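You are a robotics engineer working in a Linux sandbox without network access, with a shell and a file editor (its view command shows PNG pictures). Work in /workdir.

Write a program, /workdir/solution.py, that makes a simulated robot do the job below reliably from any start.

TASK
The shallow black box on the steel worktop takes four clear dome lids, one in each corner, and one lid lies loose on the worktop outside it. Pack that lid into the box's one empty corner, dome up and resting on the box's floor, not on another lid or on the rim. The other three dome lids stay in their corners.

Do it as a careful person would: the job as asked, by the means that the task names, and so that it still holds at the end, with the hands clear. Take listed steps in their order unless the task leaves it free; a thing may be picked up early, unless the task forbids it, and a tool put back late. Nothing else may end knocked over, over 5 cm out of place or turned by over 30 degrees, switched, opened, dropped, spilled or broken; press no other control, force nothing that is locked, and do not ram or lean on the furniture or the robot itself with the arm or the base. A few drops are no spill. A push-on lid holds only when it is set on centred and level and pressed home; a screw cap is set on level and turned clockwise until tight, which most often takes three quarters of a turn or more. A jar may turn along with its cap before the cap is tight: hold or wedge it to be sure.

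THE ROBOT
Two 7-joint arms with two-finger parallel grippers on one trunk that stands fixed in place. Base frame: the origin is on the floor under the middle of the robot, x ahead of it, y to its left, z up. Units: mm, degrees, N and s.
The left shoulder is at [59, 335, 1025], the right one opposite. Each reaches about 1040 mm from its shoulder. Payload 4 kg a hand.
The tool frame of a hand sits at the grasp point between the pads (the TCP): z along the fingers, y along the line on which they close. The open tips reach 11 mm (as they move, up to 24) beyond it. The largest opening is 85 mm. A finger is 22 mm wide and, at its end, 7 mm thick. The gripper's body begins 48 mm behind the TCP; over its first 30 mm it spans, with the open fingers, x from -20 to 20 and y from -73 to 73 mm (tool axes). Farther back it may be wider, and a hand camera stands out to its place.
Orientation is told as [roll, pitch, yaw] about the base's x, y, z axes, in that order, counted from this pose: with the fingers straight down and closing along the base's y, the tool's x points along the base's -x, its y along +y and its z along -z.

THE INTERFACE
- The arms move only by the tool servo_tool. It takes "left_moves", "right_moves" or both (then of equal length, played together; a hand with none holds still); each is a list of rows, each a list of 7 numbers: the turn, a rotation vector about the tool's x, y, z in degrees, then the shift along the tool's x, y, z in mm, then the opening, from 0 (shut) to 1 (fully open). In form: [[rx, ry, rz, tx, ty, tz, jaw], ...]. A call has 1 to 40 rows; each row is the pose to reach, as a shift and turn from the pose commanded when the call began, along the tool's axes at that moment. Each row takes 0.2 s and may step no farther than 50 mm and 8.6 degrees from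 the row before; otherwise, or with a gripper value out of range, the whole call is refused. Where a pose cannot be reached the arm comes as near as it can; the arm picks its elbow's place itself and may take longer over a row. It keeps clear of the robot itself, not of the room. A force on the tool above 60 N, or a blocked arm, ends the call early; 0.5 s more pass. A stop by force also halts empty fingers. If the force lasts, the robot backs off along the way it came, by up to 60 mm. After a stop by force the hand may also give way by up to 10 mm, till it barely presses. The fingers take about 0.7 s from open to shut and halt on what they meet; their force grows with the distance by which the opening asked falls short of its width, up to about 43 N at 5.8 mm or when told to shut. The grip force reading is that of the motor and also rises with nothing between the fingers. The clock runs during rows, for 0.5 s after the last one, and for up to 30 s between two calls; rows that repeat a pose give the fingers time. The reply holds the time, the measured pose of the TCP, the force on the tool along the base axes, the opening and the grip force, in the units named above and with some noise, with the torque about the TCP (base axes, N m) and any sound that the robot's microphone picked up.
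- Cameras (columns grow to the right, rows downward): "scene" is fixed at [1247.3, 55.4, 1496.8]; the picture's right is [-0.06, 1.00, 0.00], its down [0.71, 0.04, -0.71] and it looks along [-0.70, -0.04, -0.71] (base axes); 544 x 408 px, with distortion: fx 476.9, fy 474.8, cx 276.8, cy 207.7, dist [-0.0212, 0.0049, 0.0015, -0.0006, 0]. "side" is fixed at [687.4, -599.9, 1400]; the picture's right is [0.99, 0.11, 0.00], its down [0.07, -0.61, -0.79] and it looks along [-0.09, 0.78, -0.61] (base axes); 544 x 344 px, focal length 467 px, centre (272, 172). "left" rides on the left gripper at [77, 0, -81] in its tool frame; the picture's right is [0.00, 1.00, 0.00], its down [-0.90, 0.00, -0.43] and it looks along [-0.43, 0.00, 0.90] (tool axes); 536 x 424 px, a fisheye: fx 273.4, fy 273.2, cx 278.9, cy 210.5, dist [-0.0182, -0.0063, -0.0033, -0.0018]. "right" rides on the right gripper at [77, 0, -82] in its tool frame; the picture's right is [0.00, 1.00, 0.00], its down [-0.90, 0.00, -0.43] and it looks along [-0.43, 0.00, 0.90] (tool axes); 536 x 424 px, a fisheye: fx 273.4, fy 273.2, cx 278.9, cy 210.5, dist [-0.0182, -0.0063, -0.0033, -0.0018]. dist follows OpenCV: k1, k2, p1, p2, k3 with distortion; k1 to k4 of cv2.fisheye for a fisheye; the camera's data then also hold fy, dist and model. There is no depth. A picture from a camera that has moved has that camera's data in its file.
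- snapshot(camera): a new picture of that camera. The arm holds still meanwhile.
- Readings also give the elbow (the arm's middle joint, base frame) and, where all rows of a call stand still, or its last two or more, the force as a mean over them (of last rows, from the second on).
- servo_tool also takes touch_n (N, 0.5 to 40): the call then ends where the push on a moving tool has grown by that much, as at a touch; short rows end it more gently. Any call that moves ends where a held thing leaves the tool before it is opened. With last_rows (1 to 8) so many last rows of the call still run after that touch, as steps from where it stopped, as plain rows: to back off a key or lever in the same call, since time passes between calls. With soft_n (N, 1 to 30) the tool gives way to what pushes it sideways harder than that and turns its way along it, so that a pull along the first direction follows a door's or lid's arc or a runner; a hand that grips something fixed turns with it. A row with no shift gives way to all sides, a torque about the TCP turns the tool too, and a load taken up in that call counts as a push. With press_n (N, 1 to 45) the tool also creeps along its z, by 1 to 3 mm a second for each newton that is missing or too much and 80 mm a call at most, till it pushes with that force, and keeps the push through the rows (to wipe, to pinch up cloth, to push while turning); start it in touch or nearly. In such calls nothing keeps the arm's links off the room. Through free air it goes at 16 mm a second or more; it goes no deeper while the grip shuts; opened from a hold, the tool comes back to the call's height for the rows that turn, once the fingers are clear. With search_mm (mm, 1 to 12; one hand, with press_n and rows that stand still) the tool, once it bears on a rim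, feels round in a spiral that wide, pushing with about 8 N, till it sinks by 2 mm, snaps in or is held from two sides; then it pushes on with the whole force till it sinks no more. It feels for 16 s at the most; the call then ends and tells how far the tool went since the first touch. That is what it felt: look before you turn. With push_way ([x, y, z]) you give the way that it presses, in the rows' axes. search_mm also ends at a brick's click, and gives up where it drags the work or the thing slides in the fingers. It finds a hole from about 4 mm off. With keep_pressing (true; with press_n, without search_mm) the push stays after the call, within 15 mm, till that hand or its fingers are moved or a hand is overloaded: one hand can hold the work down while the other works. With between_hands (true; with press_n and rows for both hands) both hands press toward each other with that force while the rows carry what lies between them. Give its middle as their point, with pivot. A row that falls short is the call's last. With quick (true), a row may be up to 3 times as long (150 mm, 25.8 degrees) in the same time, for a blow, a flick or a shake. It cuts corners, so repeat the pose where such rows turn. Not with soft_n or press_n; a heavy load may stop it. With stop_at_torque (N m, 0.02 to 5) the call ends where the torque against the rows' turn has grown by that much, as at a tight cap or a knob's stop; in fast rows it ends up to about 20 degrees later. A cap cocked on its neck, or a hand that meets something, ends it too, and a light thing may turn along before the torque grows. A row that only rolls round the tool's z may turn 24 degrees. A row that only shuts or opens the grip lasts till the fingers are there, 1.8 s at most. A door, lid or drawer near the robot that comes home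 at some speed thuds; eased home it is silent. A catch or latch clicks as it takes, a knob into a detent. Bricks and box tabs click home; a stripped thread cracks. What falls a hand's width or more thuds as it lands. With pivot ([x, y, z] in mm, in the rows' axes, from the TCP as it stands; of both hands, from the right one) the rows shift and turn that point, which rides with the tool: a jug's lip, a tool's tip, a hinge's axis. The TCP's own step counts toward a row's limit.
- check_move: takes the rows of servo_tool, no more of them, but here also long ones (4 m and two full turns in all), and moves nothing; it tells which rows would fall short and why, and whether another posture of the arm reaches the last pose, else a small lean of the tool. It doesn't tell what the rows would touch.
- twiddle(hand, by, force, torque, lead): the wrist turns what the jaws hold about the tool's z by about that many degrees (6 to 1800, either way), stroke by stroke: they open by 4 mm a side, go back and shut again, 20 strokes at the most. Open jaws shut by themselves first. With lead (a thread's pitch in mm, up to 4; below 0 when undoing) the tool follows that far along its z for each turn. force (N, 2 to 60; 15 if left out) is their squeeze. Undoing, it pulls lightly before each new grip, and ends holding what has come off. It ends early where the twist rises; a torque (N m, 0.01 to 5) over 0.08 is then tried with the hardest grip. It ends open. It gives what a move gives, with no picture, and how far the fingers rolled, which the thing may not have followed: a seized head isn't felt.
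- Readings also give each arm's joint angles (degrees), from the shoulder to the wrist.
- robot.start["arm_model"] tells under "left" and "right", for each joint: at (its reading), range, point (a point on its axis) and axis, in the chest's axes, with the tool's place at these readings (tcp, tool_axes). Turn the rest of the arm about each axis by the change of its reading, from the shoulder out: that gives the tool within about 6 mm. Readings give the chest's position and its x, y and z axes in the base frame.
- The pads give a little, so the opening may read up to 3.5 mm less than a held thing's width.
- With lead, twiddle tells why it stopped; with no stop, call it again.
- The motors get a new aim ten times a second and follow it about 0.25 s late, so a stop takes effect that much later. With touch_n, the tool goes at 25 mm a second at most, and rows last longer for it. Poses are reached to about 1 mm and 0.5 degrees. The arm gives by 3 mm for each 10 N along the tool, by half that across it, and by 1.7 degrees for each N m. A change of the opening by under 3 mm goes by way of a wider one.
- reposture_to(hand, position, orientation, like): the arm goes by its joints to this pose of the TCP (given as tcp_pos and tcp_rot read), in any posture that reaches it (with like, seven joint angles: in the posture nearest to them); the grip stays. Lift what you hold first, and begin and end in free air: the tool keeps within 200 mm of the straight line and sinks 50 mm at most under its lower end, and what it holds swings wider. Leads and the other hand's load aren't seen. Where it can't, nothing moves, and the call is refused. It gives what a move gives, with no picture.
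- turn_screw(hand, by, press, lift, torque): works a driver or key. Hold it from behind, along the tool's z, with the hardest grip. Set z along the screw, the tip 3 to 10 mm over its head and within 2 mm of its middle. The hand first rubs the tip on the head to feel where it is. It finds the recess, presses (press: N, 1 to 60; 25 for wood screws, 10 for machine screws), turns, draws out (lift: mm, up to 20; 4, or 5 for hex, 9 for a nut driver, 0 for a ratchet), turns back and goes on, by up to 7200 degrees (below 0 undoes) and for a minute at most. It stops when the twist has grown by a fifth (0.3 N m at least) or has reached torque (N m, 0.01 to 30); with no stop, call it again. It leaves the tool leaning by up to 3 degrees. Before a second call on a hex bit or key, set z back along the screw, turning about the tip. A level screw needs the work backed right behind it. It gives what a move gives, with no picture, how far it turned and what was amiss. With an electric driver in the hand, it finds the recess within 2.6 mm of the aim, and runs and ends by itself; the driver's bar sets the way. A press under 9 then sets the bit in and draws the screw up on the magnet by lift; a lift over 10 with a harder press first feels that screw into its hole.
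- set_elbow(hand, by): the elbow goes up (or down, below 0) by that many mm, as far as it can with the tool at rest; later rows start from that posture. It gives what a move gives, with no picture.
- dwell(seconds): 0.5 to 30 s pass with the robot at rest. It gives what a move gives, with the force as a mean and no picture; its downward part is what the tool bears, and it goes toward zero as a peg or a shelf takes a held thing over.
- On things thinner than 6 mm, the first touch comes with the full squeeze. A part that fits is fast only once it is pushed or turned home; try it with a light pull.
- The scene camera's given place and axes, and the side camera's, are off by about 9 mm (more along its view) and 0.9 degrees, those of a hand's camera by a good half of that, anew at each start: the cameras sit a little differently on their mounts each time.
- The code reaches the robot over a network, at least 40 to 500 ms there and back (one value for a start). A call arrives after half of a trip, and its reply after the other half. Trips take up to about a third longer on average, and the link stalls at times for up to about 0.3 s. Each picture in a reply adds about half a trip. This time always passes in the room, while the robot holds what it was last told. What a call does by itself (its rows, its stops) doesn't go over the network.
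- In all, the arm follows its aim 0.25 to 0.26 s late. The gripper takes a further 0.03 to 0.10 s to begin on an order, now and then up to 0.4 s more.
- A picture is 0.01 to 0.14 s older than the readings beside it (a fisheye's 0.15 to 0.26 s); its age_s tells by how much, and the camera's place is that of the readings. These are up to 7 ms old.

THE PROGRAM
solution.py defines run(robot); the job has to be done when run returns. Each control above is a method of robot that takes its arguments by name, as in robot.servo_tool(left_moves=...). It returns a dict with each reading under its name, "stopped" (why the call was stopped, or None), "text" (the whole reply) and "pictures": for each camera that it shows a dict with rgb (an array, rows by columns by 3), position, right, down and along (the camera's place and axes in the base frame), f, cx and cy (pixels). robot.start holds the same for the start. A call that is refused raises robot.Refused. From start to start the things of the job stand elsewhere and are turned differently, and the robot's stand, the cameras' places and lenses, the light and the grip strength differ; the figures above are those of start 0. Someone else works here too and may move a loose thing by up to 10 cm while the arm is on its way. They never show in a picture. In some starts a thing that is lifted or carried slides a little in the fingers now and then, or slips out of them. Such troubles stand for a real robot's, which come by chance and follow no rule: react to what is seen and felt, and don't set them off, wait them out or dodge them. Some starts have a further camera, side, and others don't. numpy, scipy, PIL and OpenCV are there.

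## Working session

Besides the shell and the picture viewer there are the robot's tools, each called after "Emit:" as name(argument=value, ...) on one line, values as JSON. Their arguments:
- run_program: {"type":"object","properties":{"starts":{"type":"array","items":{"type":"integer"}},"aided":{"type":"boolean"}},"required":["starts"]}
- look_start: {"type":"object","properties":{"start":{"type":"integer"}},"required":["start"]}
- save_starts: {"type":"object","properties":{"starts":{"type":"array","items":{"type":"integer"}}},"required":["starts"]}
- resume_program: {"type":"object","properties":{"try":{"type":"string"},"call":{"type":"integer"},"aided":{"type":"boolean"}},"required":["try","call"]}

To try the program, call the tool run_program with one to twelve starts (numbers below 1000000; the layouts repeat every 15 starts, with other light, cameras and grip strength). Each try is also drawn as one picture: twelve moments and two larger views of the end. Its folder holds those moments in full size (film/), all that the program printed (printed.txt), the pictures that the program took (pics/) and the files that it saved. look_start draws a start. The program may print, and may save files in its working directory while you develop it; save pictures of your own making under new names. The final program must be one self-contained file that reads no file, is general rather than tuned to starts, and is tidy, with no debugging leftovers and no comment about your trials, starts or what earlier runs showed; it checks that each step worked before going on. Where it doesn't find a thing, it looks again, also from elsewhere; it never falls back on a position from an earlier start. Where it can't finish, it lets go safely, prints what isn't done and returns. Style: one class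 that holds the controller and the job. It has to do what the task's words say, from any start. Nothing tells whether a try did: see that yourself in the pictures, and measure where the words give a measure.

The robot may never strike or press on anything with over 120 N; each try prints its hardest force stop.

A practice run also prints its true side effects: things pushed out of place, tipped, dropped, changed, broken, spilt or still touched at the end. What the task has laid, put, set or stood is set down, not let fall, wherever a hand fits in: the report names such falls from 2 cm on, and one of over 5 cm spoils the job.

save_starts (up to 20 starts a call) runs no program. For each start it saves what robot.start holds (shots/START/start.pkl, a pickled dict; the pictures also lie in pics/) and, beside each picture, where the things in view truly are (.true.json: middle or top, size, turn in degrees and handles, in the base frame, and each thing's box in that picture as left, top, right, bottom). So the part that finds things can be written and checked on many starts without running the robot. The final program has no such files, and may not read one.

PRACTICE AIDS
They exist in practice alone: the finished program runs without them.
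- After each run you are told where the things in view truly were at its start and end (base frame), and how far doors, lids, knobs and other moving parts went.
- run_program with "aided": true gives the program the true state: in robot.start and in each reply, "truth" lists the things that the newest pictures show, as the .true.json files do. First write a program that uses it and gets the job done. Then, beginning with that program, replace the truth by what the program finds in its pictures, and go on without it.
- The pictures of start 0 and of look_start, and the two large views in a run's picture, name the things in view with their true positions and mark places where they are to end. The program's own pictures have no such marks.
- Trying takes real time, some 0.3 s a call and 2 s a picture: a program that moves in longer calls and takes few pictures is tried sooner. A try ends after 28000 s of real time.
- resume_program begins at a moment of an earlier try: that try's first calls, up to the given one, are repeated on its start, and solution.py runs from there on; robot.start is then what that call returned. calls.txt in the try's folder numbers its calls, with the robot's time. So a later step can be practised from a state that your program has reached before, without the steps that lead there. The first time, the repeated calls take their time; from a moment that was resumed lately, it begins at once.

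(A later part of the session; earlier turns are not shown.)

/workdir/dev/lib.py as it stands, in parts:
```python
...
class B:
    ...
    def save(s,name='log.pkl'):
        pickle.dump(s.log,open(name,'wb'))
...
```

Emit:
run_program(starts=[300,301,302,303,304,305,306,307,308,309,310,311], aided=false)

```text
start 300: the program ran to its end; ended at 176 s after 83 calls; force stops 0; side effects: none; picture: runs/042_start300/film.png
truly, at the start (base frame, mm): dome lid middle [820.0, -122.0, 822.0], turned -117.0 degrees; lid caddy middle [802.0, 164.0, 818.0], turned 2.0 degrees; dome lid middle [745.0, 212.0, 825.0], turned 2.0 degrees
truly, at the end (base frame, mm): dome lid middle [749.0, 115.0, 825.0], turned 173.0 degrees; lid caddy middle [802.0, 164.0, 818.0], turned 2.0 degrees; dome lid middle [745.0, 212.0, 825.0], turned 2.0 degrees; coffee cup middle [761.0, -637.0, 834.0], turned -178.0 degrees
truly, parts that move: kettle switch turns from 0 (shut) to 14 (open) degrees: 0 at the start, 0 to 0 on the way, 0 at the end; kettle lid turns from 0 (shut) to 82 (open) degrees: -0 at the start, -0 to -0 on the way, -0 at the end
Slip: the lid slipped out of the fingers
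Slip: the lid slipped out of the fingers
Done: a lid stands in each corner of the box.

start 301: the program ran to its end; ended at 183 s after 70 calls; force stops 0; side effects: none; picture: runs/042_start301/film.png
truly, at the start (base frame, mm): dome lid middle [808.0, -329.0, 822.0], turned -158.0 degrees; lid caddy middle [852.0, 292.0, 818.0], turned -102.0 degrees; dome lid middle [792.0, 249.0, 825.0], turned -102.0 degrees; dome lid middle [889.0, 228.0, 825.0], turned -102.0 degrees
truly, at the end (base frame, mm): dome lid middle [819.0, 358.0, 825.0], turned -81.0 degrees; lid caddy middle [852.0, 292.0, 818.0], turned -102.0 degrees; dome lid middle [791.0, 251.0, 825.0], turned -102.0 degrees; coffee cup middle [811.0, -587.0, 834.0], turned -178.0 degrees
truly, parts that move: kettle switch turns from 0 (shut) to 14 (open) degrees: 0 at the start, 0 to 0 on the way, 0 at the end; kettle lid turns from 0 (shut) to 82 (open) degrees: -0 at the start, -0 to -0 on the way, -0 at the end
Slip: the lid slid in the fingers
Slip: the lid slid in the fingers
Done: a lid stands in each corner of the box.

start 302: the program ran to its end; ended at 103 s after 43 calls; force stops 0; side effects: none; picture: runs/042_start302/film.png
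truly, at the start (base frame, mm): dome lid middle [803.0, -130.0, 822.0], turned -83.0 degrees; lid caddy middle [773.0, 253.0, 818.0], turned -176.0 degrees; dome lid middle [715.0, 299.0, 825.0], turned -176.0 degrees; dome lid middle [722.0, 199.0, 825.0], turned -176.0 degrees; dome lid middle [831.0, 207.0, 825.0], turned -176.0 degrees
truly, at the end (base frame, mm): dome lid middle [826.0, 304.0, 825.0], turned 0.0 degrees; lid caddy middle [773.0, 253.0, 818.0], turned -176.0 degrees; dome lid middle [715.0, 299.0, 825.0], turned -176.0 degrees; dome lid middle [722.0, 199.0, 825.0], turned -176.0 degrees; coffee cup middle [761.0, -587.0, 834.0], turned -178.0 degrees; dome lid middle [831.0, 207.0, 825.0], turned -176.0 degrees
truly, parts that move: kettle switch turns from 0 (shut) to 14 (open) degrees: 0 at the start, 0 to 0 on the way, 0 at the end; kettle lid turns from 0 (shut) to 82 (open) degrees: -0 at the start, -0 to -0 on the way, -0 at the end
Done: a lid stands in each corner of the box.

start 303: the program ran to its end; ended at 166 s after 77 calls; force stops 0; side effects: none; picture: runs/042_start303/film.png
truly, at the start (base frame, mm): dome lid middle [766.0, -25.0, 822.0], turned -31.0 degrees; lid caddy middle [808.0, 373.0, 818.0], turned 120.0 degrees; dome lid middle [737.0, 395.0, 825.0], turned 120.0 degrees; dome lid middle [793.0, 300.0, 825.0], turned 120.0 degrees; dome lid middle [823.0, 446.0, 825.0], turned 120.0 degrees
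truly, at the end (base frame, mm): dome lid middle [879.0, 351.0, 825.0], turned 67.0 degrees; lid caddy middle [808.0, 373.0, 818.0], turned 120.0 degrees; dome lid middle [737.0, 395.0, 825.0], turned 120.0 degrees; dome lid middle [793.0, 300.0, 825.0], turned 120.0 degrees; dome lid middle [823.0, 446.0, 825.0], turned 120.0 degrees; coffee cup middle [811.0, -537.0, 834.0], turned -178.0 degrees
truly, parts that move: kettle switch turns from 0 (shut) to 14 (open) degrees: 0 at the start, 0 to 0 on the way, 0 at the end; kettle lid turns from 0 (shut) to 82 (open) degrees: -0 at the start, -0 to -0 on the way, -0 at the end; right bar fridge door turns from 0 (shut) to 105 (open) degrees: 0 at the start, 0 to 0 on the way, 0 at the end
Slip: the lid slid in the fingers
Slip: the lid slid in the fingers
Done: a lid stands in each corner of the box.

start 304: the program ran to its end; ended at 94 s after 36 calls; force stops 0; side effects: none; picture: runs/042_start304/film.png
truly, at the start (base frame, mm): dome lid middle [777.0, -207.0, 822.0], turned 65.0 degrees; lid caddy middle [792.0, 77.0, 818.0], turned 6.0 degrees; dome lid middle [732.0, 120.0, 825.0], turned 6.0 degrees; dome lid middle [841.0, 133.0, 825.0], turned 6.0 degrees; dome lid middle [852.0, 33.0, 825.0], turned 6.0 degrees
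truly, at the end (base frame, mm): dome lid middle [742.0, 23.0, 825.0], turned 112.0 degrees; lid caddy middle [792.0, 77.0, 818.0], turned 6.0 degrees; dome lid middle [732.0, 120.0, 825.0], turned 6.0 degrees
truly, parts that move: kettle switch turns from 0 (shut) to 14 (open) degrees: 0 at the start, 0 to 0 on the way, 0 at the end; kettle lid turns from 0 (shut) to 82 (open) degrees: -0 at the start, -0 to -0 on the way, -0 at the end
Done: a lid stands in each corner of the box.

start 305: the program ran to its end; ended at 172 s after 74 calls; force stops 0; side effects: none; picture: runs/042_start305/film.png
truly, at the start (base frame, mm): dome lid middle [853.0, -204.0, 822.0], turned 100.0 degrees; lid caddy middle [901.0, 291.0, 818.0], turned -11.0 degrees; dome lid middle [857.0, 351.0, 825.0], turned -11.0 degrees
truly, at the end (base frame, mm): dome lid middle [840.0, 255.0, 825.0], turned -175.0 degrees; lid caddy middle [901.0, 291.0, 818.0], turned -11.0 degrees; dome lid middle [857.0, 351.0, 825.0], turned -11.0 degrees; coffee cup middle [861.0, -537.0, 834.0], turned -178.0 degrees
truly, parts that move: kettle switch turns from 0 (shut) to 14 (open) degrees: 0 at the start, 0 to 0 on the way, 0 at the end; kettle lid turns from 0 (shut) to 82 (open) degrees: -0 at the start, -0 to -0 on the way, -0 at the end
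Setback: the lid is no longer under the hand
Done: a lid stands in each corner of the box.

start 306: the program ran to its end; ended at 149 s after 60 calls; force stops 0; side effects: none; picture: runs/042_start306/film.png
truly, at the start (base frame, mm): dome lid middle [829.0, -258.0, 822.0], turned -46.0 degrees; lid caddy middle [903.0, 309.0, 818.0], turned 6.0 degrees; dome lid middle [843.0, 353.0, 825.0], turned 6.0 degrees
truly, at the end (base frame, mm): dome lid middle [855.0, 255.0, 825.0], turned -67.0 degrees; lid caddy middle [903.0, 309.0, 818.0], turned 6.0 degrees; dome lid middle [843.0, 353.0, 825.0], turned 6.0 degrees
truly, parts that move: kettle switch turns from 0 (shut) to 14 (open) degrees: 0 at the start, 0 to 0 on the way, 0 at the end; kettle lid turns from 0 (shut) to 82 (open) degrees: -0 at the start, -0 to -0 on the way, -0 at the end
Slip: the lid slid in the fingers
Done: a lid stands in each corner of the box.

start 307: the program ran to its end; ended at 80 s after 34 calls; force stops 0; side effects: none; picture: runs/042_start307/film.png
truly, at the start (base frame, mm): dome lid middle [797.0, -180.0, 822.0], turned -99.0 degrees; lid caddy middle [866.0, 116.0, 818.0], turned 95.0 degrees
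truly, at the end (base frame, mm): dome lid middle [920.0, 65.0, 825.0], turned -100.0 degrees; lid caddy middle [866.0, 116.0, 818.0], turned 95.0 degrees; dome lid middle [811.0, 166.0, 825.0], turned 95.0 degrees
truly, parts that move: kettle switch turns from 0 (shut) to 14 (open) degrees: 0 at the start, 0 to 0 on the way, 0 at the end; kettle lid turns from 0 (shut) to 82 (open) degrees: -0 at the start, -0 to -0 on the way, -0 at the end
Done: a lid stands in each corner of the box.

start 308: the program ran to its end; ended at 69 s after 33 calls; force stops 0; side effects: none; picture: runs/042_start308/film.png
truly, at the start (base frame, mm): dome lid middle [801.0, -279.0, 822.0], turned 141.0 degrees; lid caddy middle [823.0, -28.0, 818.0], turned 7.0 degrees; dome lid middle [762.0, 15.0, 825.0], turned 7.0 degrees
truly, at the end (base frame, mm): dome lid middle [765.0, -92.0, 825.0], turned -134.0 degrees; lid caddy middle [823.0, -28.0, 818.0], turned 7.0 degrees; coffee cup middle [811.0, -587.0, 834.0], turned -178.0 degrees
truly, parts that move: kettle switch turns from 0 (shut) to 14 (open) degrees: 0 at the start, 0 to 0 on the way, 0 at the end; kettle lid turns from 0 (shut) to 82 (open) degrees: -0 at the start, -0 to -0 on the way, -0 at the end
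Slip: the lid slipped out of the fingers
Done: a lid stands in each corner of the box.

start 309: the program ran to its end; ended at 164 s after 66 calls; force stops 0; side effects: none; picture: runs/042_start309/film.png
truly, at the start (base frame, mm): dome lid middle [840.0, -368.0, 822.0], turned -126.0 degrees; lid caddy middle [888.0, 62.0, 818.0], turned 124.0 degrees; dome lid middle [816.0, 79.0, 825.0], turned 124.0 degrees; dome lid middle [878.0, -12.0, 825.0], turned 124.0 degrees; dome lid middle [898.0, 135.0, 825.0], turned 124.0 degrees
truly, at the end (base frame, mm): dome lid middle [961.0, 44.0, 825.0], turned -86.0 degrees; lid caddy middle [888.0, 62.0, 818.0], turned 124.0 degrees
truly, parts that move: kettle switch turns from 0 (shut) to 14 (open) degrees: 0 at the start, 0 to 0 on the way, 0 at the end; kettle lid turns from 0 (shut) to 82 (open) degrees: -0 at the start, -0 to -0 on the way, -0 at the end
Done: a lid stands in each corner of the box.

start 310: the program ran to its end; ended at 217 s after 103 calls; force stops 0; side effects: none; picture: runs/042_start310/film.png
truly, at the start (base frame, mm): dome lid middle [931.0, -135.0, 822.0], turned 10.0 degrees; lid caddy middle [829.0, 334.0, 818.0], turned 123.0 degrees
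truly, at the end (base frame, mm): dome lid middle [902.0, 314.0, 825.0], turned 113.0 degrees; lid caddy middle [829.0, 334.0, 818.0], turned 123.0 degrees; dome lid middle [757.0, 353.0, 825.0], turned 123.0 degrees; dome lid middle [841.0, 407.0, 825.0], turned 123.0 degrees; dome lid middle [817.0, 261.0, 825.0], turned 123.0 degrees; coffee cup middle [811.0, -587.0, 834.0], turned -178.0 degrees
truly, parts that move: kettle switch turns from 0 (shut) to 14 (open) degrees: 0 at the start, 0 to 0 on the way, 0 at the end; kettle lid turns from 0 (shut) to 82 (open) degrees: -0 at the start, -0 to -0 on the way, -0 at the end
Slip: the lid slid in the fingers
Slip: the lid slid in the fingers
Slip: the lid slid in the fingers
Done: a lid stands in each corner of the box.

start 311: the program ran to its end; ended at 203 s after 103 calls; force stops 0; side effects: none; picture: runs/042_start311/film.png
truly, at the start (base frame, mm): dome lid middle [777.0, -5.0, 822.0], turned 40.0 degrees; lid caddy middle [837.0, 239.0, 818.0], turned -172.0 degrees; dome lid middle [776.0, 281.0, 825.0], turned -172.0 degrees; dome lid middle [790.0, 182.0, 825.0], turned -172.0 degrees; dome lid middle [898.0, 197.0, 825.0], turned -172.0 degrees
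truly, at the end (base frame, mm): dome lid middle [887.0, 296.0, 825.0], turned 112.0 degrees; lid caddy middle [837.0, 240.0, 818.0], turned -172.0 degrees; dome lid middle [775.0, 281.0, 825.0], turned -172.0 degrees; dome lid middle [790.0, 183.0, 825.0], turned -172.0 degrees; coffee cup middle [811.0, -587.0, 834.0], turned -178.0 degrees
truly, parts that move: kettle switch turns from 0 (shut) to 14 (open) degrees: 0 at the start, 0 to 0 on the way, 0 at the end; kettle lid turns from 0 (shut) to 82 (open) degrees: -0 at the start, -0 to -0 on the way, -0 at the end
Slip: the lid slipped out of the fingers
Slip: the lid slipped out of the fingers
Slip: the lid slid in the fingers
Slip: the lid slipped out of the fingers
Slip: the lid slipped out of the fingers
Done: a lid stands in each corner of the box.
```

```bash
cd /workdir; cat > dev/endviews.py <<'E'
import sys,glob
from PIL import Image,ImageDraw
ds=sorted(glob.glob(f'runs/{sys.argv[1]}_start*'))
W=Image.new('RGB',(4*400,((len(ds)+3)//4)*320))
for i,d in enumerate(ds):
    f=sorted(glob.glob(d+'/pics/*_left.png')+glob.glob(d+'/pics/*_right.png'))[-1]
    im=Image.open(f).convert('RGB').crop((140,20,420,244)).resize((400,320),Image.LANCZOS)
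    im=im.point(lambda v:int(255*(v/255)**0.7)); ImageDraw.Draw(im).text((4,4),d[5:],fill=(255,0,0))
    W.paste(im,((i%4)*400,(i//4)*320))
W.save('dev/v.png')
E
python3 dev/endviews.py 042; python3 - <<'E'
import numpy as np
R={300:(749,115,802,164,2),301:(819,358,852,292,-102),302:(826,304,773,253,-176),303:(879,351,808,373,120),304:(742,23,792,77,6),305:(840,255,901,291,-11),306:(855,255,903,309,6),307:(920,65,866,116,95),308:(765,-92,823,-28,7),309:(961,44,888,62,124),310:(902,314,829,334,123),311:(887,296,837,240,-172)}
for k,(x,y,a,b,t) in R.items():
    z=(x-a+1j*(y-b))*np.exp(-1j*np.radians(t)); print(k,'box frame',round(z.real),round(z.imag),'off the slot by',round(np.hypot(abs(z.real)-55,abs(z.imag)-50),1))
E
```

```text
300 box frame -55 -47 off the slot by 2.9
301 box frame -58 -46 off the slot by 4.8
302 box frame -56 -47 off the slot by 3.2
303 box frame -55 -50 off the slot by 0.7
304 box frame -55 -48 off the slot by 1.6
305 box frame -53 -47 off the slot by 3.6
306 box frame -53 -49 off the slot by 2.1
307 box frame -56 -49 off the slot by 0.8
308 box frame -65 -56 off the slot by 12.2
309 box frame -56 -50 off the slot by 0.9
310 box frame -57 -50 off the slot by 1.6
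311 box frame -57 -48 off the slot by 2.8
```

View /workdir/dev/v.png

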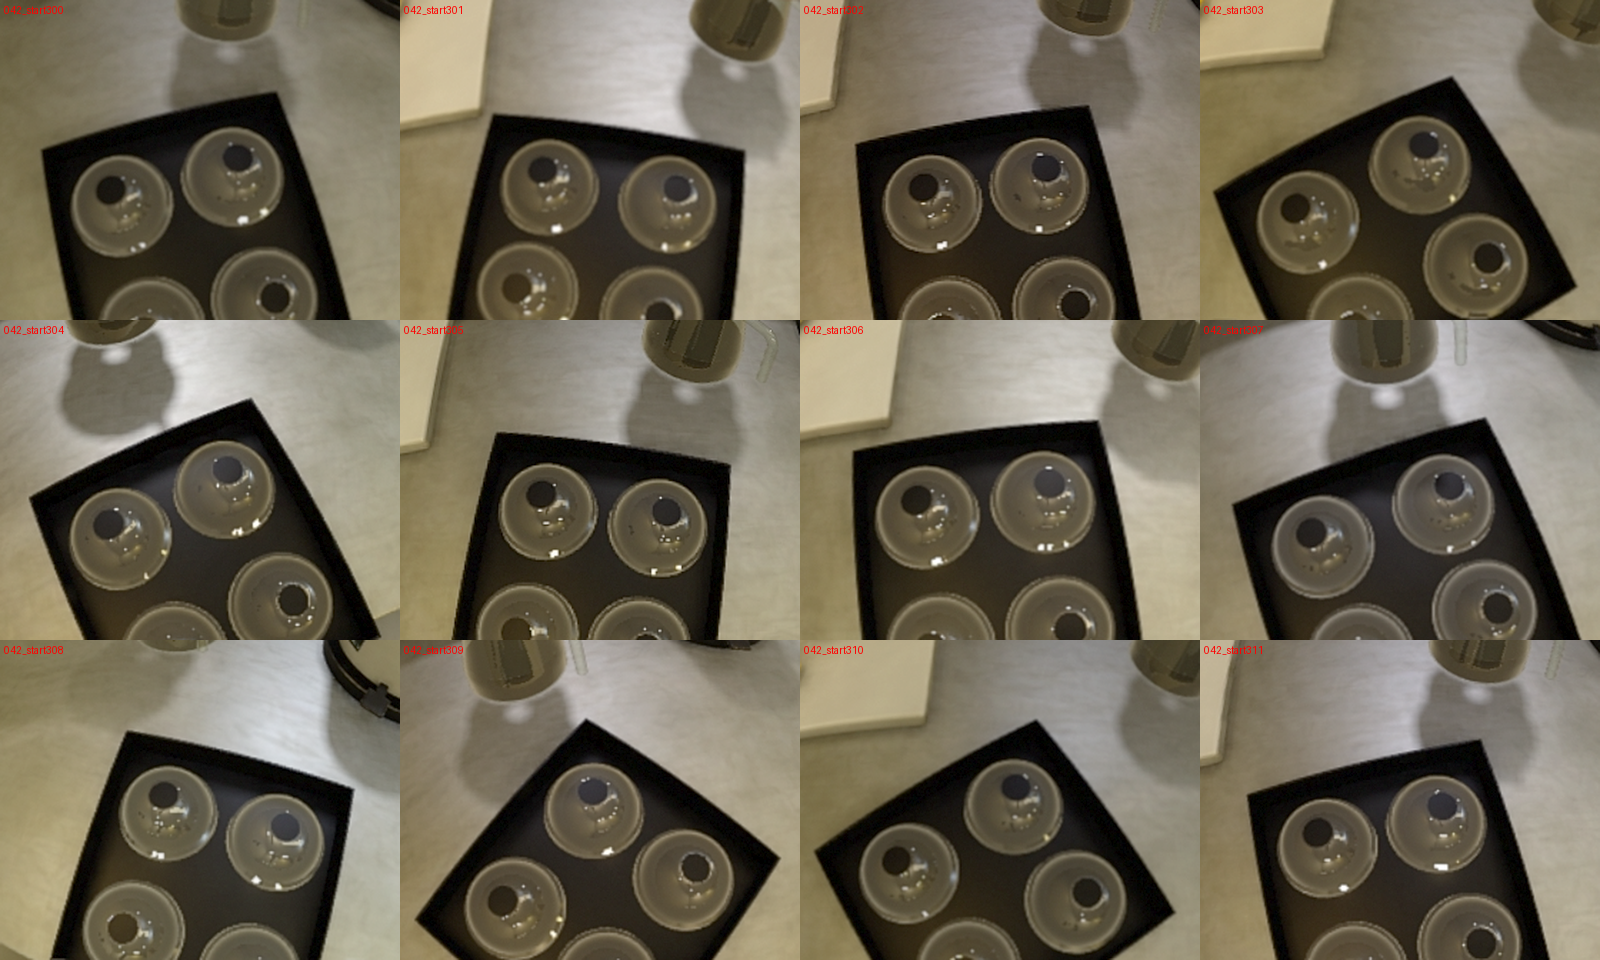

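```bash
cd /workdir; sed -i 's/crop((140,20,420,244))/crop((130,70,430,310))/' dev/endviews.py; python3 dev/endviews.py 042
```

```text
(no output)
```

View /workdir/dev/v.png

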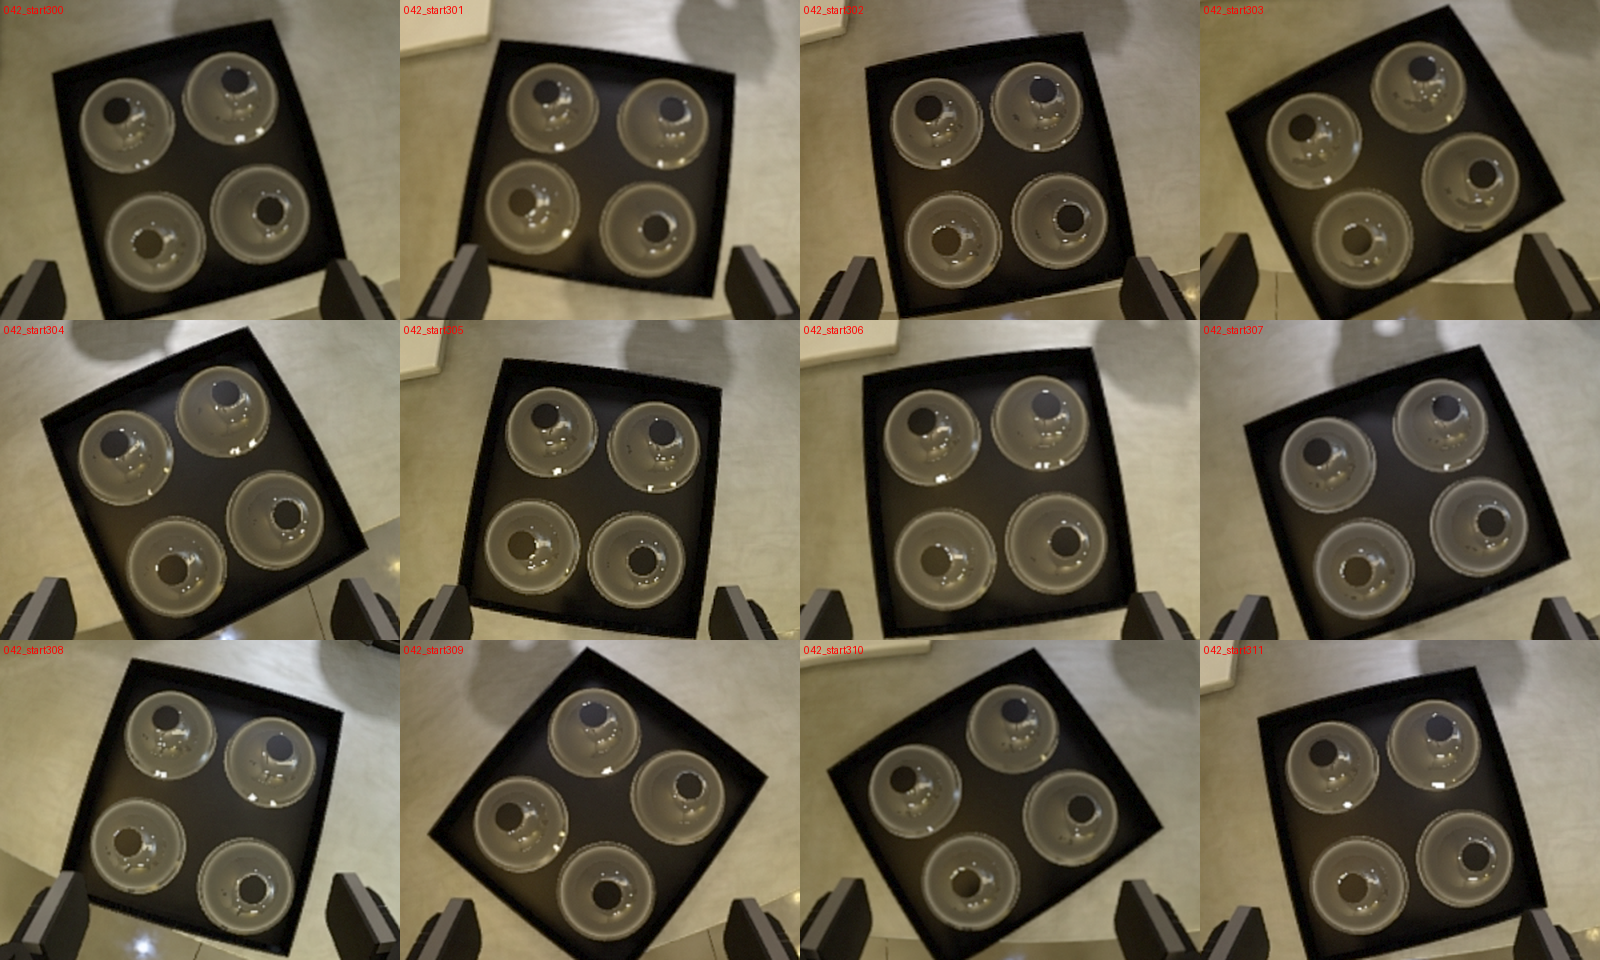

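Emit:
run_program(starts=[312,313,314,315,316,317,318,319,320,321,322,323], aided=false)

```text
start 312: the program ran to its end; ended at 79 s after 35 calls; force stops 0; side effects: none; picture: runs/043_start312/film.png
truly, at the start (base frame, mm): dome lid middle [802.0, 63.0, 822.0], turned -37.0 degrees; lid caddy middle [832.0, 321.0, 818.0], turned 94.0 degrees
truly, at the end (base frame, mm): dome lid middle [886.0, 267.0, 825.0], turned -52.0 degrees; lid caddy middle [832.0, 321.0, 818.0], turned 94.0 degrees; dome lid middle [779.0, 372.0, 825.0], turned 94.0 degrees; dome lid middle [786.0, 263.0, 825.0], turned 94.0 degrees; coffee cup middle [811.0, -587.0, 834.0], turned -178.0 degrees; dome lid middle [878.0, 379.0, 825.0], turned 94.0 degrees
truly, parts that move: kettle switch turns from 0 (shut) to 14 (open) degrees: 0 at the start, 0 to 0 on the way, 0 at the end; right bar fridge door turns from 0 (shut) to 105 (open) degrees: 0 at the start, 0 to 0 on the way, 0 at the end; kettle lid turns from 0 (shut) to 82 (open) degrees: -0 at the start, -0 to -0 on the way, -0 at the end
Done: a lid stands in each corner of the box.

start 313: the program ran to its end; ended at 100 s after 45 calls; force stops 0; side effects: none; picture: runs/043_start313/film.png
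truly, at the start (base frame, mm): dome lid middle [812.0, -91.0, 822.0], turned -71.0 degrees; lid caddy middle [830.0, 290.0, 818.0], turned -159.0 degrees
truly, at the end (base frame, mm): dome lid middle [865.0, 355.0, 825.0], turned -70.0 degrees; lid caddy middle [830.0, 290.0, 818.0], turned -159.0 degrees; dome lid middle [761.0, 316.0, 825.0], turned -159.0 degrees; dome lid middle [797.0, 223.0, 825.0], turned -159.0 degrees
truly, parts that move: kettle switch turns from 0 (shut) to 14 (open) degrees: 0 at the start, 0 to 0 on the way, 0 at the end; kettle lid turns from 0 (shut) to 82 (open) degrees: -0 at the start, -0 to -0 on the way, -0 at the end; right bar fridge door turns from 0 (shut) to 105 (open) degrees: 0 at the start, 0 to 0 on the way, 0 at the end
Done: a lid stands in each corner of the box.

start 314: the program ran to its end; ended at 235 s after 102 calls; force stops 0; side effects: none; picture: runs/043_start314/film.png
truly, at the start (base frame, mm): dome lid middle [785.0, -311.0, 822.0], turned 65.0 degrees; lid caddy middle [871.0, 220.0, 818.0], turned -96.0 degrees
truly, at the end (base frame, mm): dome lid middle [832.0, 281.0, 825.0], turned 150.0 degrees; lid caddy middle [871.0, 220.0, 818.0], turned -96.0 degrees; coffee cup middle [811.0, -587.0, 834.0], turned -178.0 degrees
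truly, parts that move: kettle switch turns from 0 (shut) to 14 (open) degrees: 0 at the start, 0 to 0 on the way, 0 at the end; kettle lid turns from 0 (shut) to 82 (open) degrees: -0 at the start, -0 to -0 on the way, -0 at the end
Setback: the lid has been moved out of this hand's reach
Done: a lid stands in each corner of the box.

start 315: the program ran to its end; ended at 79 s after 38 calls; force stops 0; side effects: none; picture: runs/043_start315/film.png
truly, at the start (base frame, mm): dome lid middle [820.0, -122.0, 822.0], turned -117.0 degrees; lid caddy middle [802.0, 164.0, 818.0], turned 2.0 degrees; dome lid middle [745.0, 212.0, 825.0], turned 2.0 degrees; dome lid middle [855.0, 216.0, 825.0], turned 2.0 degrees; dome lid middle [859.0, 116.0, 825.0], turned 2.0 degrees
truly, at the end (base frame, mm): dome lid middle [745.0, 105.0, 825.0], turned -56.0 degrees; lid caddy middle [802.0, 164.0, 818.0], turned 2.0 degrees; dome lid middle [745.0, 212.0, 825.0], turned 2.0 degrees; coffee cup middle [761.0, -637.0, 834.0], turned -178.0 degrees
truly, parts that move: kettle switch turns from 0 (shut) to 14 (open) degrees: 0 at the start, 0 to 0 on the way, 0 at the end; kettle lid turns from 0 (shut) to 82 (open) degrees: -0 at the start, -0 to -0 on the way, -0 at the end
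Slip: the lid slipped out of the fingers
Done: a lid stands in each corner of the box.

start 316: the program ran to its end; ended at 140 s after 65 calls; force stops 0; side effects: none; picture: runs/043_start316/film.png
truly, at the start (base frame, mm): dome lid middle [808.0, -329.0, 822.0], turned -158.0 degrees; lid caddy middle [852.0, 292.0, 818.0], turned -102.0 degrees; dome lid middle [792.0, 249.0, 825.0], turned -102.0 degrees
truly, at the end (base frame, mm): dome lid middle [816.0, 356.0, 825.0], turned -78.0 degrees; lid caddy middle [852.0, 292.0, 818.0], turned -102.0 degrees; dome lid middle [792.0, 249.0, 825.0], turned -102.0 degrees; coffee cup middle [811.0, -587.0, 834.0], turned -178.0 degrees
truly, parts that move: kettle switch turns from 0 (shut) to 14 (open) degrees: 0 at the start, 0 to 0 on the way, 0 at the end; kettle lid turns from 0 (shut) to 82 (open) degrees: -0 at the start, -0 to -0 on the way, -0 at the end
Done: a lid stands in each corner of the box.

start 317: the program ran to its end; ended at 403 s after 177 calls; force stops 0; side effects: none; picture: runs/043_start317/film.png
truly, at the start (base frame, mm): dome lid middle [803.0, -130.0, 822.0], turned -83.0 degrees; lid caddy middle [773.0, 253.0, 818.0], turned -176.0 degrees; dome lid middle [722.0, 199.0, 825.0], turned -176.0 degrees; dome lid middle [715.0, 299.0, 825.0], turned -176.0 degrees
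truly, at the end (base frame, mm): dome lid middle [825.0, 300.0, 825.0], turned -136.0 degrees; lid caddy middle [773.0, 253.0, 818.0], turned -176.0 degrees; dome lid middle [714.0, 299.0, 825.0], turned -176.0 degrees; dome lid middle [722.0, 199.0, 825.0], turned -176.0 degrees; coffee cup middle [761.0, -587.0, 834.0], turned -178.0 degrees; dome lid middle [832.0, 206.0, 825.0], turned -176.0 degrees
truly, parts that move: kettle switch turns from 0 (shut) to 14 (open) degrees: 0 at the start, 0 to 0 on the way, 0 at the end; kettle lid turns from 0 (shut) to 82 (open) degrees: -0 at the start, -0 to -0 on the way, -0 at the end
Slip: the lid slid in the fingers
Slip: the lid slid in the fingers
Slip: the lid slipped out of the fingers
Setback: the lid slipped out of the fingers
Setback: the lid slipped out of the fingers
Setback: the lid lay upside down and had to be turned over
Slip: the lid slid in the fingers
Done: a lid stands in each corner of the box.

start 318: the program ran to its end; ended at 144 s after 62 calls; force stops 0; side effects: none; picture: runs/043_start318/film.png
truly, at the start (base frame, mm): dome lid middle [766.0, -25.0, 822.0], turned -31.0 degrees; lid caddy middle [808.0, 373.0, 818.0], turned 120.0 degrees
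truly, at the end (base frame, mm): dome lid middle [879.0, 349.0, 825.0], turned 12.0 degrees; lid caddy middle [808.0, 373.0, 818.0], turned 120.0 degrees; dome lid middle [737.0, 395.0, 825.0], turned 120.0 degrees; dome lid middle [793.0, 300.0, 825.0], turned 120.0 degrees; dome lid middle [824.0, 446.0, 825.0], turned 120.0 degrees; coffee cup middle [811.0, -537.0, 834.0], turned -178.0 degrees
truly, parts that move: kettle switch turns from 0 (shut) to 14 (open) degrees: 0 at the start, 0 to 0 on the way, 0 at the end; kettle lid turns from 0 (shut) to 82 (open) degrees: -0 at the start, -0 to -0 on the way, -0 at the end
Slip: the lid slipped out of the fingers
Done: a lid stands in each corner of the box.

start 319: the program ran to its end; ended at 84 s after 39 calls; force stops 0; side effects: none; picture: runs/043_start319/film.png
truly, at the start (base frame, mm): dome lid middle [777.0, -207.0, 822.0], turned 65.0 degrees; lid caddy middle [792.0, 77.0, 818.0], turned 6.0 degrees; dome lid middle [732.0, 120.0, 825.0], turned 6.0 degrees
truly, at the end (base frame, mm): dome lid middle [742.0, 24.0, 825.0], turned 111.0 degrees; lid caddy middle [792.0, 77.0, 818.0], turned 6.0 degrees; dome lid middle [732.0, 120.0, 825.0], turned 6.0 degrees
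truly, parts that move: kettle switch turns from 0 (shut) to 14 (open) degrees: 0 at the start, 0 to 0 on the way, 0 at the end; kettle lid turns from 0 (shut) to 82 (open) degrees: -0 at the start, -0 to -0 on the way, -0 at the end
Done: a lid stands in each corner of the box.

start 320: the program ran to its end; ended at 266 s after 130 calls; force stops 0; side effects: none; picture: runs/043_start320/film.png
truly, at the start (base frame, mm): dome lid middle [853.0, -204.0, 822.0], turned 100.0 degrees; lid caddy middle [901.0, 291.0, 818.0], turned -11.0 degrees
truly, at the end (base frame, mm): dome lid middle [840.0, 254.0, 825.0], turned -124.0 degrees; lid caddy middle [901.0, 291.0, 818.0], turned -11.0 degrees; dome lid middle [857.0, 351.0, 825.0], turned -11.0 degrees; coffee cup middle [861.0, -537.0, 834.0], turned -178.0 degrees
truly, parts that move: kettle switch turns from 0 (shut) to 14 (open) degrees: 0 at the start, 0 to 0 on the way, 0 at the end; kettle lid turns from 0 (shut) to 82 (open) degrees: -0 at the start, -0 to -0 on the way, -0 at the end
Slip: the lid slid in the fingers
Slip: the lid slid in the fingers
Slip: the lid slipped out of the fingers
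Done: a lid stands in each corner of the box.

start 321: the program ran to its end; ended at 131 s after 57 calls; force stops 0; side effects: none; picture: runs/043_start321/film.png
truly, at the start (base frame, mm): dome lid middle [829.0, -258.0, 822.0], turned -46.0 degrees; lid caddy middle [903.0, 309.0, 818.0], turned 6.0 degrees
truly, at the end (base frame, mm): dome lid middle [862.0, 259.0, 825.0], turned -56.0 degrees; lid caddy middle [903.0, 309.0, 818.0], turned 6.0 degrees; dome lid middle [843.0, 353.0, 825.0], turned 6.0 degrees
truly, parts that move: kettle switch turns from 0 (shut) to 14 (open) degrees: 0 at the start, 0 to 0 on the way, 0 at the end; kettle lid turns from 0 (shut) to 82 (open) degrees: -0 at the start, -0 to -0 on the way, -0 at the end
Slip: the lid slipped out of the fingers
Done: a lid stands in each corner of the box.

start 322: the program ran to its end; ended at 116 s after 44 calls; force stops 0; side effects: none; picture: runs/043_start322/film.png
truly, at the start (base frame, mm): dome lid middle [797.0, -180.0, 822.0], turned -99.0 degrees; lid caddy middle [866.0, 116.0, 818.0], turned 95.0 degrees
truly, at the end (base frame, mm): dome lid middle [919.0, 53.0, 825.0], turned -84.0 degrees; lid caddy middle [866.0, 116.0, 818.0], turned 95.0 degrees; dome lid middle [811.0, 166.0, 825.0], turned 95.0 degrees
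truly, parts that move: kettle switch turns from 0 (shut) to 14 (open) degrees: 0 at the start, 0 to 0 on the way, 0 at the end; kettle lid turns from 0 (shut) to 82 (open) degrees: -0 at the start, -0 to -0 on the way, -0 at the end
Setback: the lid has been moved out of this hand's reach
Slip: the lid slipped out of the fingers
Done: a lid stands in each corner of the box.

start 323: the program ran to its end; ended at 78 s after 35 calls; force stops 0; side effects: none; picture: runs/043_start323/film.png
truly, at the start (base frame, mm): dome lid middle [801.0, -279.0, 822.0], turned 141.0 degrees; lid caddy middle [823.0, -28.0, 818.0], turned 7.0 degrees; dome lid middle [762.0, 15.0, 825.0], turned 7.0 degrees
truly, at the end (base frame, mm): dome lid middle [777.0, -79.0, 825.0], turned -168.0 degrees; lid caddy middle [823.0, -28.0, 818.0], turned 7.0 degrees; coffee cup middle [811.0, -587.0, 834.0], turned -178.0 degrees
truly, parts that move: kettle switch turns from 0 (shut) to 14 (open) degrees: 0 at the start, 0 to 0 on the way, 0 at the end; kettle lid turns from 0 (shut) to 82 (open) degrees: -0 at the start, -0 to -0 on the way, -0 at the end
Done: a lid stands in each corner of the box.
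```

```bash
cd /workdir; python3 dev/endviews.py 043; python3 - <<'E'
import numpy as np
R={312:(886,267,832,321,94),313:(865,355,830,290,-159),314:(832,281,871,220,-96),315:(745,105,802,164,2),316:(816,356,852,292,-102),317:(825,300,773,253,-176),318:(879,349,808,373,120),319:(742,24,792,77,6),320:(840,254,901,291,-11),321:(862,259,903,309,6),322:(919,53,866,116,95),323:(777,-79,823,-28,7)}
for k,(x,y,a,b,t) in R.items():
    z=(x-a+1j*(y-b))*np.exp(-1j*np.radians(t)); print(k,'box frame',round(z.real),round(z.imag),'off the slot by',round(np.hypot(abs(z.real)-55,abs(z.imag)-50),1))
E
echo slips: $(grep -l -i "slid\|slipped" runs/04[23]_*/printed.txt | wc -l) out: $(grep -l "slipped out" runs/04[23]_*/printed.txt | wc -l); for s in 042_start308 043_start315 043_start321 043_start322; do echo $s; tail -12 runs/$s/calls.txt | cut -c1-150; done; cmp solution.py dev/core.py && echo same
```

```text
312 box frame -58 -50 off the slot by 2.6
313 box frame -56 -48 off the slot by 2.1
314 box frame -57 -45 off the slot by 5.1
315 box frame -59 -57 off the slot by 8.1
316 box frame -55 -49 off the slot by 1.5
317 box frame -55 -43 off the slot by 6.7
318 box frame -56 -49 off the slot by 1.4
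319 box frame -55 -47 off the slot by 2.5
320 box frame -53 -48 off the slot by 3.0
321 box frame -46 -45 off the slot by 10.1
322 box frame -67 -47 off the slot by 12.7
323 box frame -52 -45 off the slot by 5.9
slips: 13 out: 9
042_start308
22 44.5 s servo_tool
23 44.6 s snapshot
24 46.6 s servo_tool
25 52.3 s servo_tool
26 55.5 s servo_tool
27 56.7 s servo_tool
28 57.9 s servo_tool
29 59.3 s servo_tool
30 60.8 s servo_tool
31 63.2 s servo_tool
32 63.3 s snapshot
33 68.7 s servo_tool
043_start315
27 58.3 s servo_tool
28 58.4 s snapshot
29 59.9 s servo_tool
30 61.0 s servo_tool
31 62.2 s servo_tool
32 63.4 s servo_tool
33 64.9 s servo_tool
34 66.5 s servo_tool
35 71.6 s servo_tool
36 74.8 s servo_tool
37 74.8 s snapshot
38 79.1 s servo_tool
043_start321
46 108.8 s servo_tool
47 108.9 s snapshot
48 110.8 s servo_tool
49 116.4 s servo_tool
50 118.9 s servo_tool
51 120.1 s servo_tool
52 121.3 s servo_tool
53 122.5 s servo_tool
54 123.8 s servo_tool
55 126.0 s servo_tool
56 126.1 s snapshot
57 130.6 s servo_tool
043_start322
33 90.4 s servo_tool
34 93.5 s servo_tool
35 93.7 s snapshot
36 96.0 s servo_tool
37 102.1 s servo_tool
38 103.6 s servo_tool
39 104.9 s servo_tool
40 106.4 s servo_tool
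41 108.2 s servo_tool
42 110.5 s servo_tool
43 110.7 s snapshot
44 115.8 s servo_tool
same
```

View /workdir/dev/v.png

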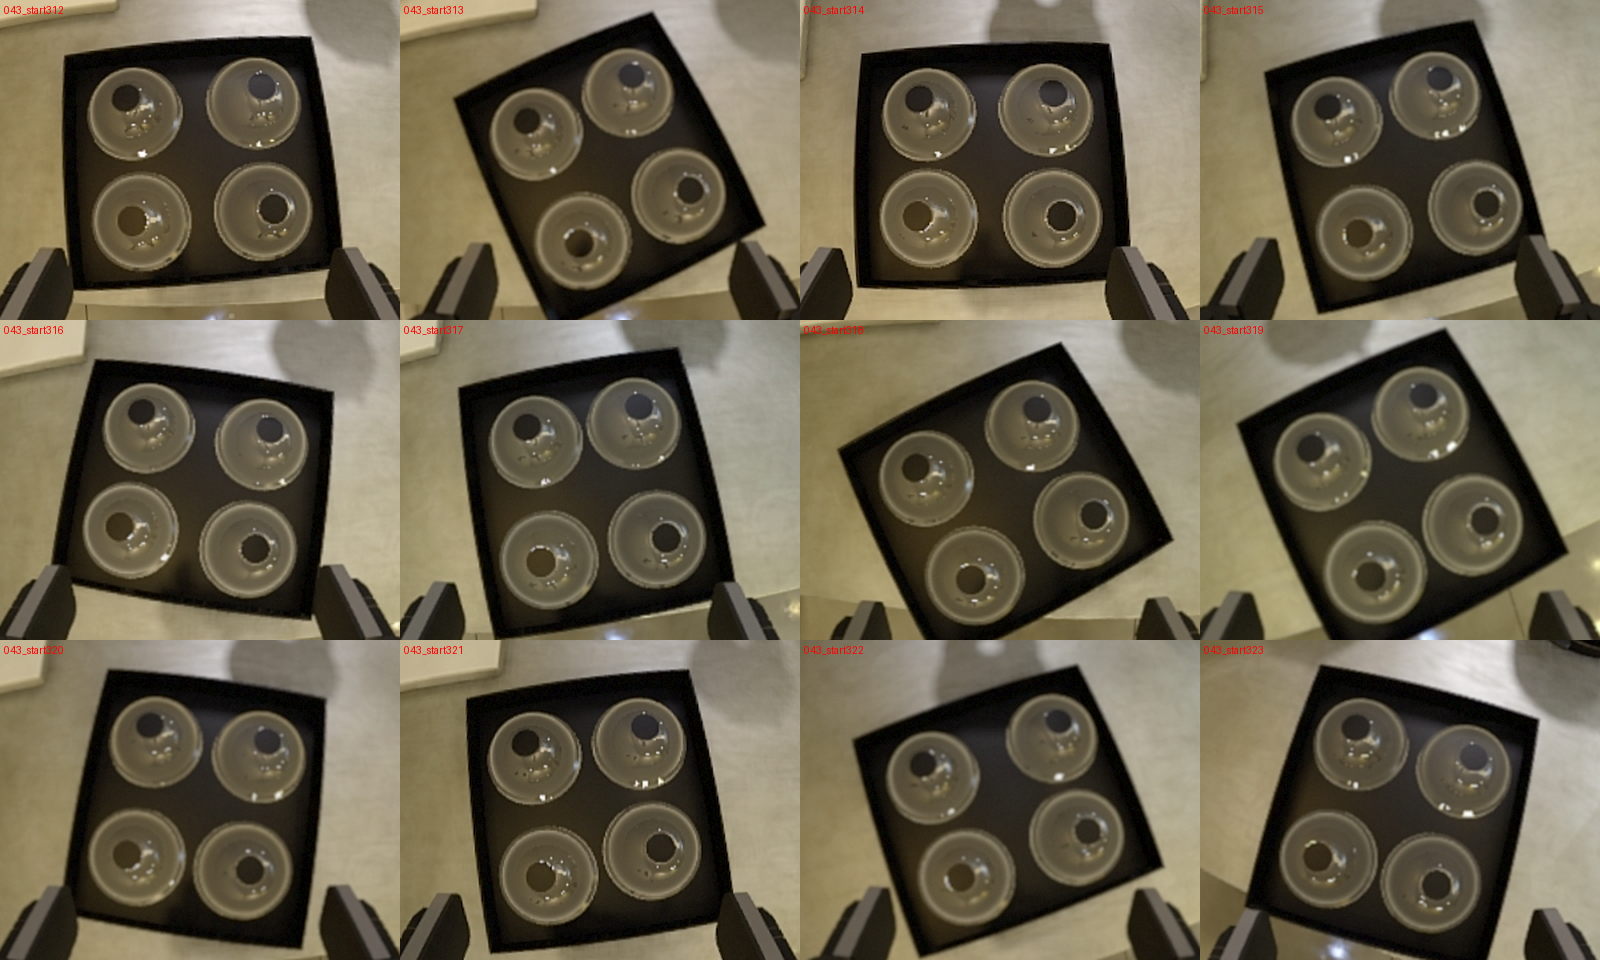

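View /workdir/runs/043_start317/film.png

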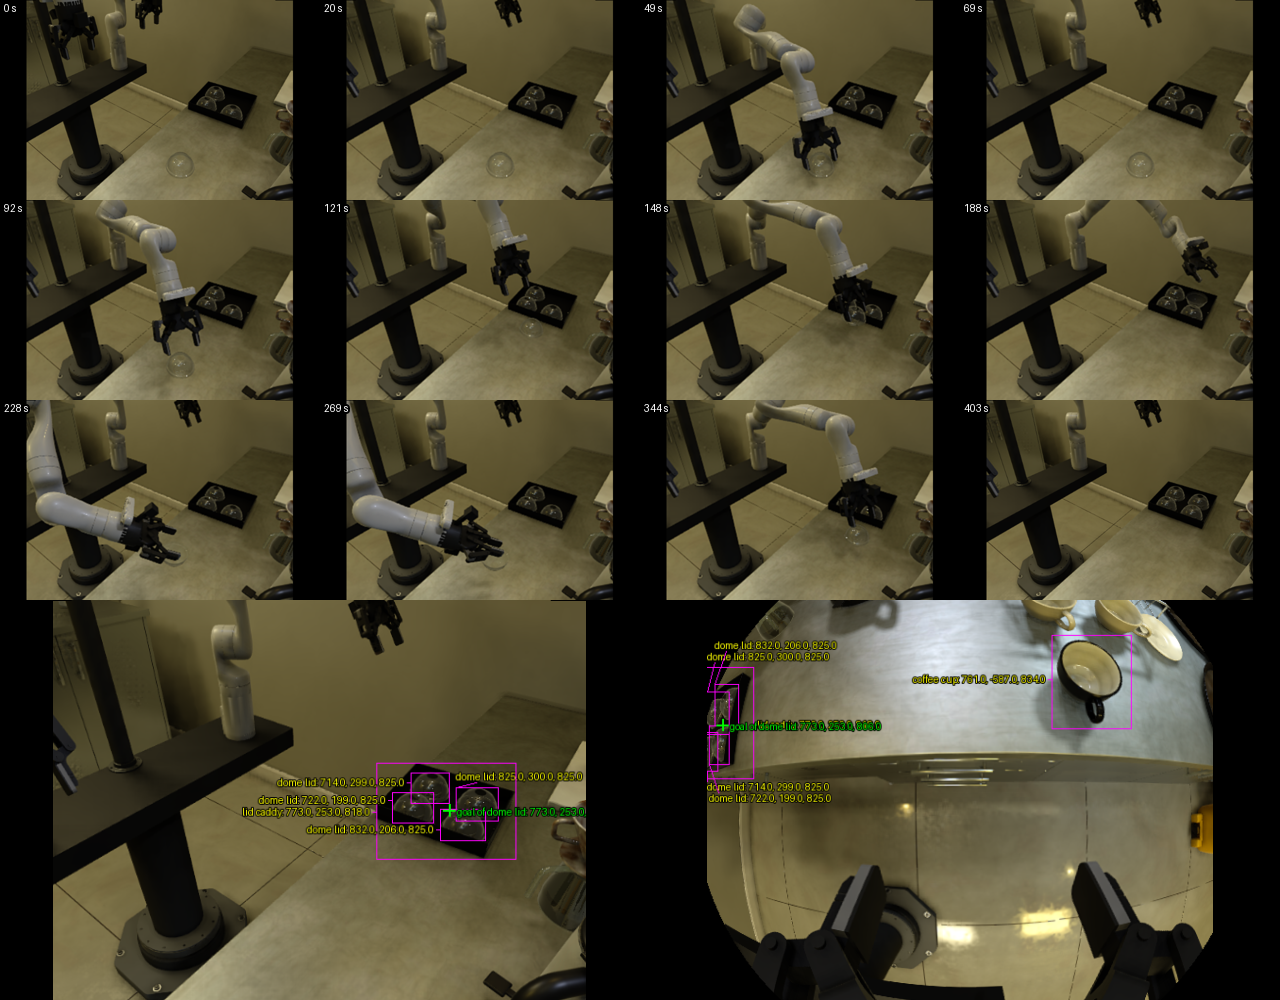

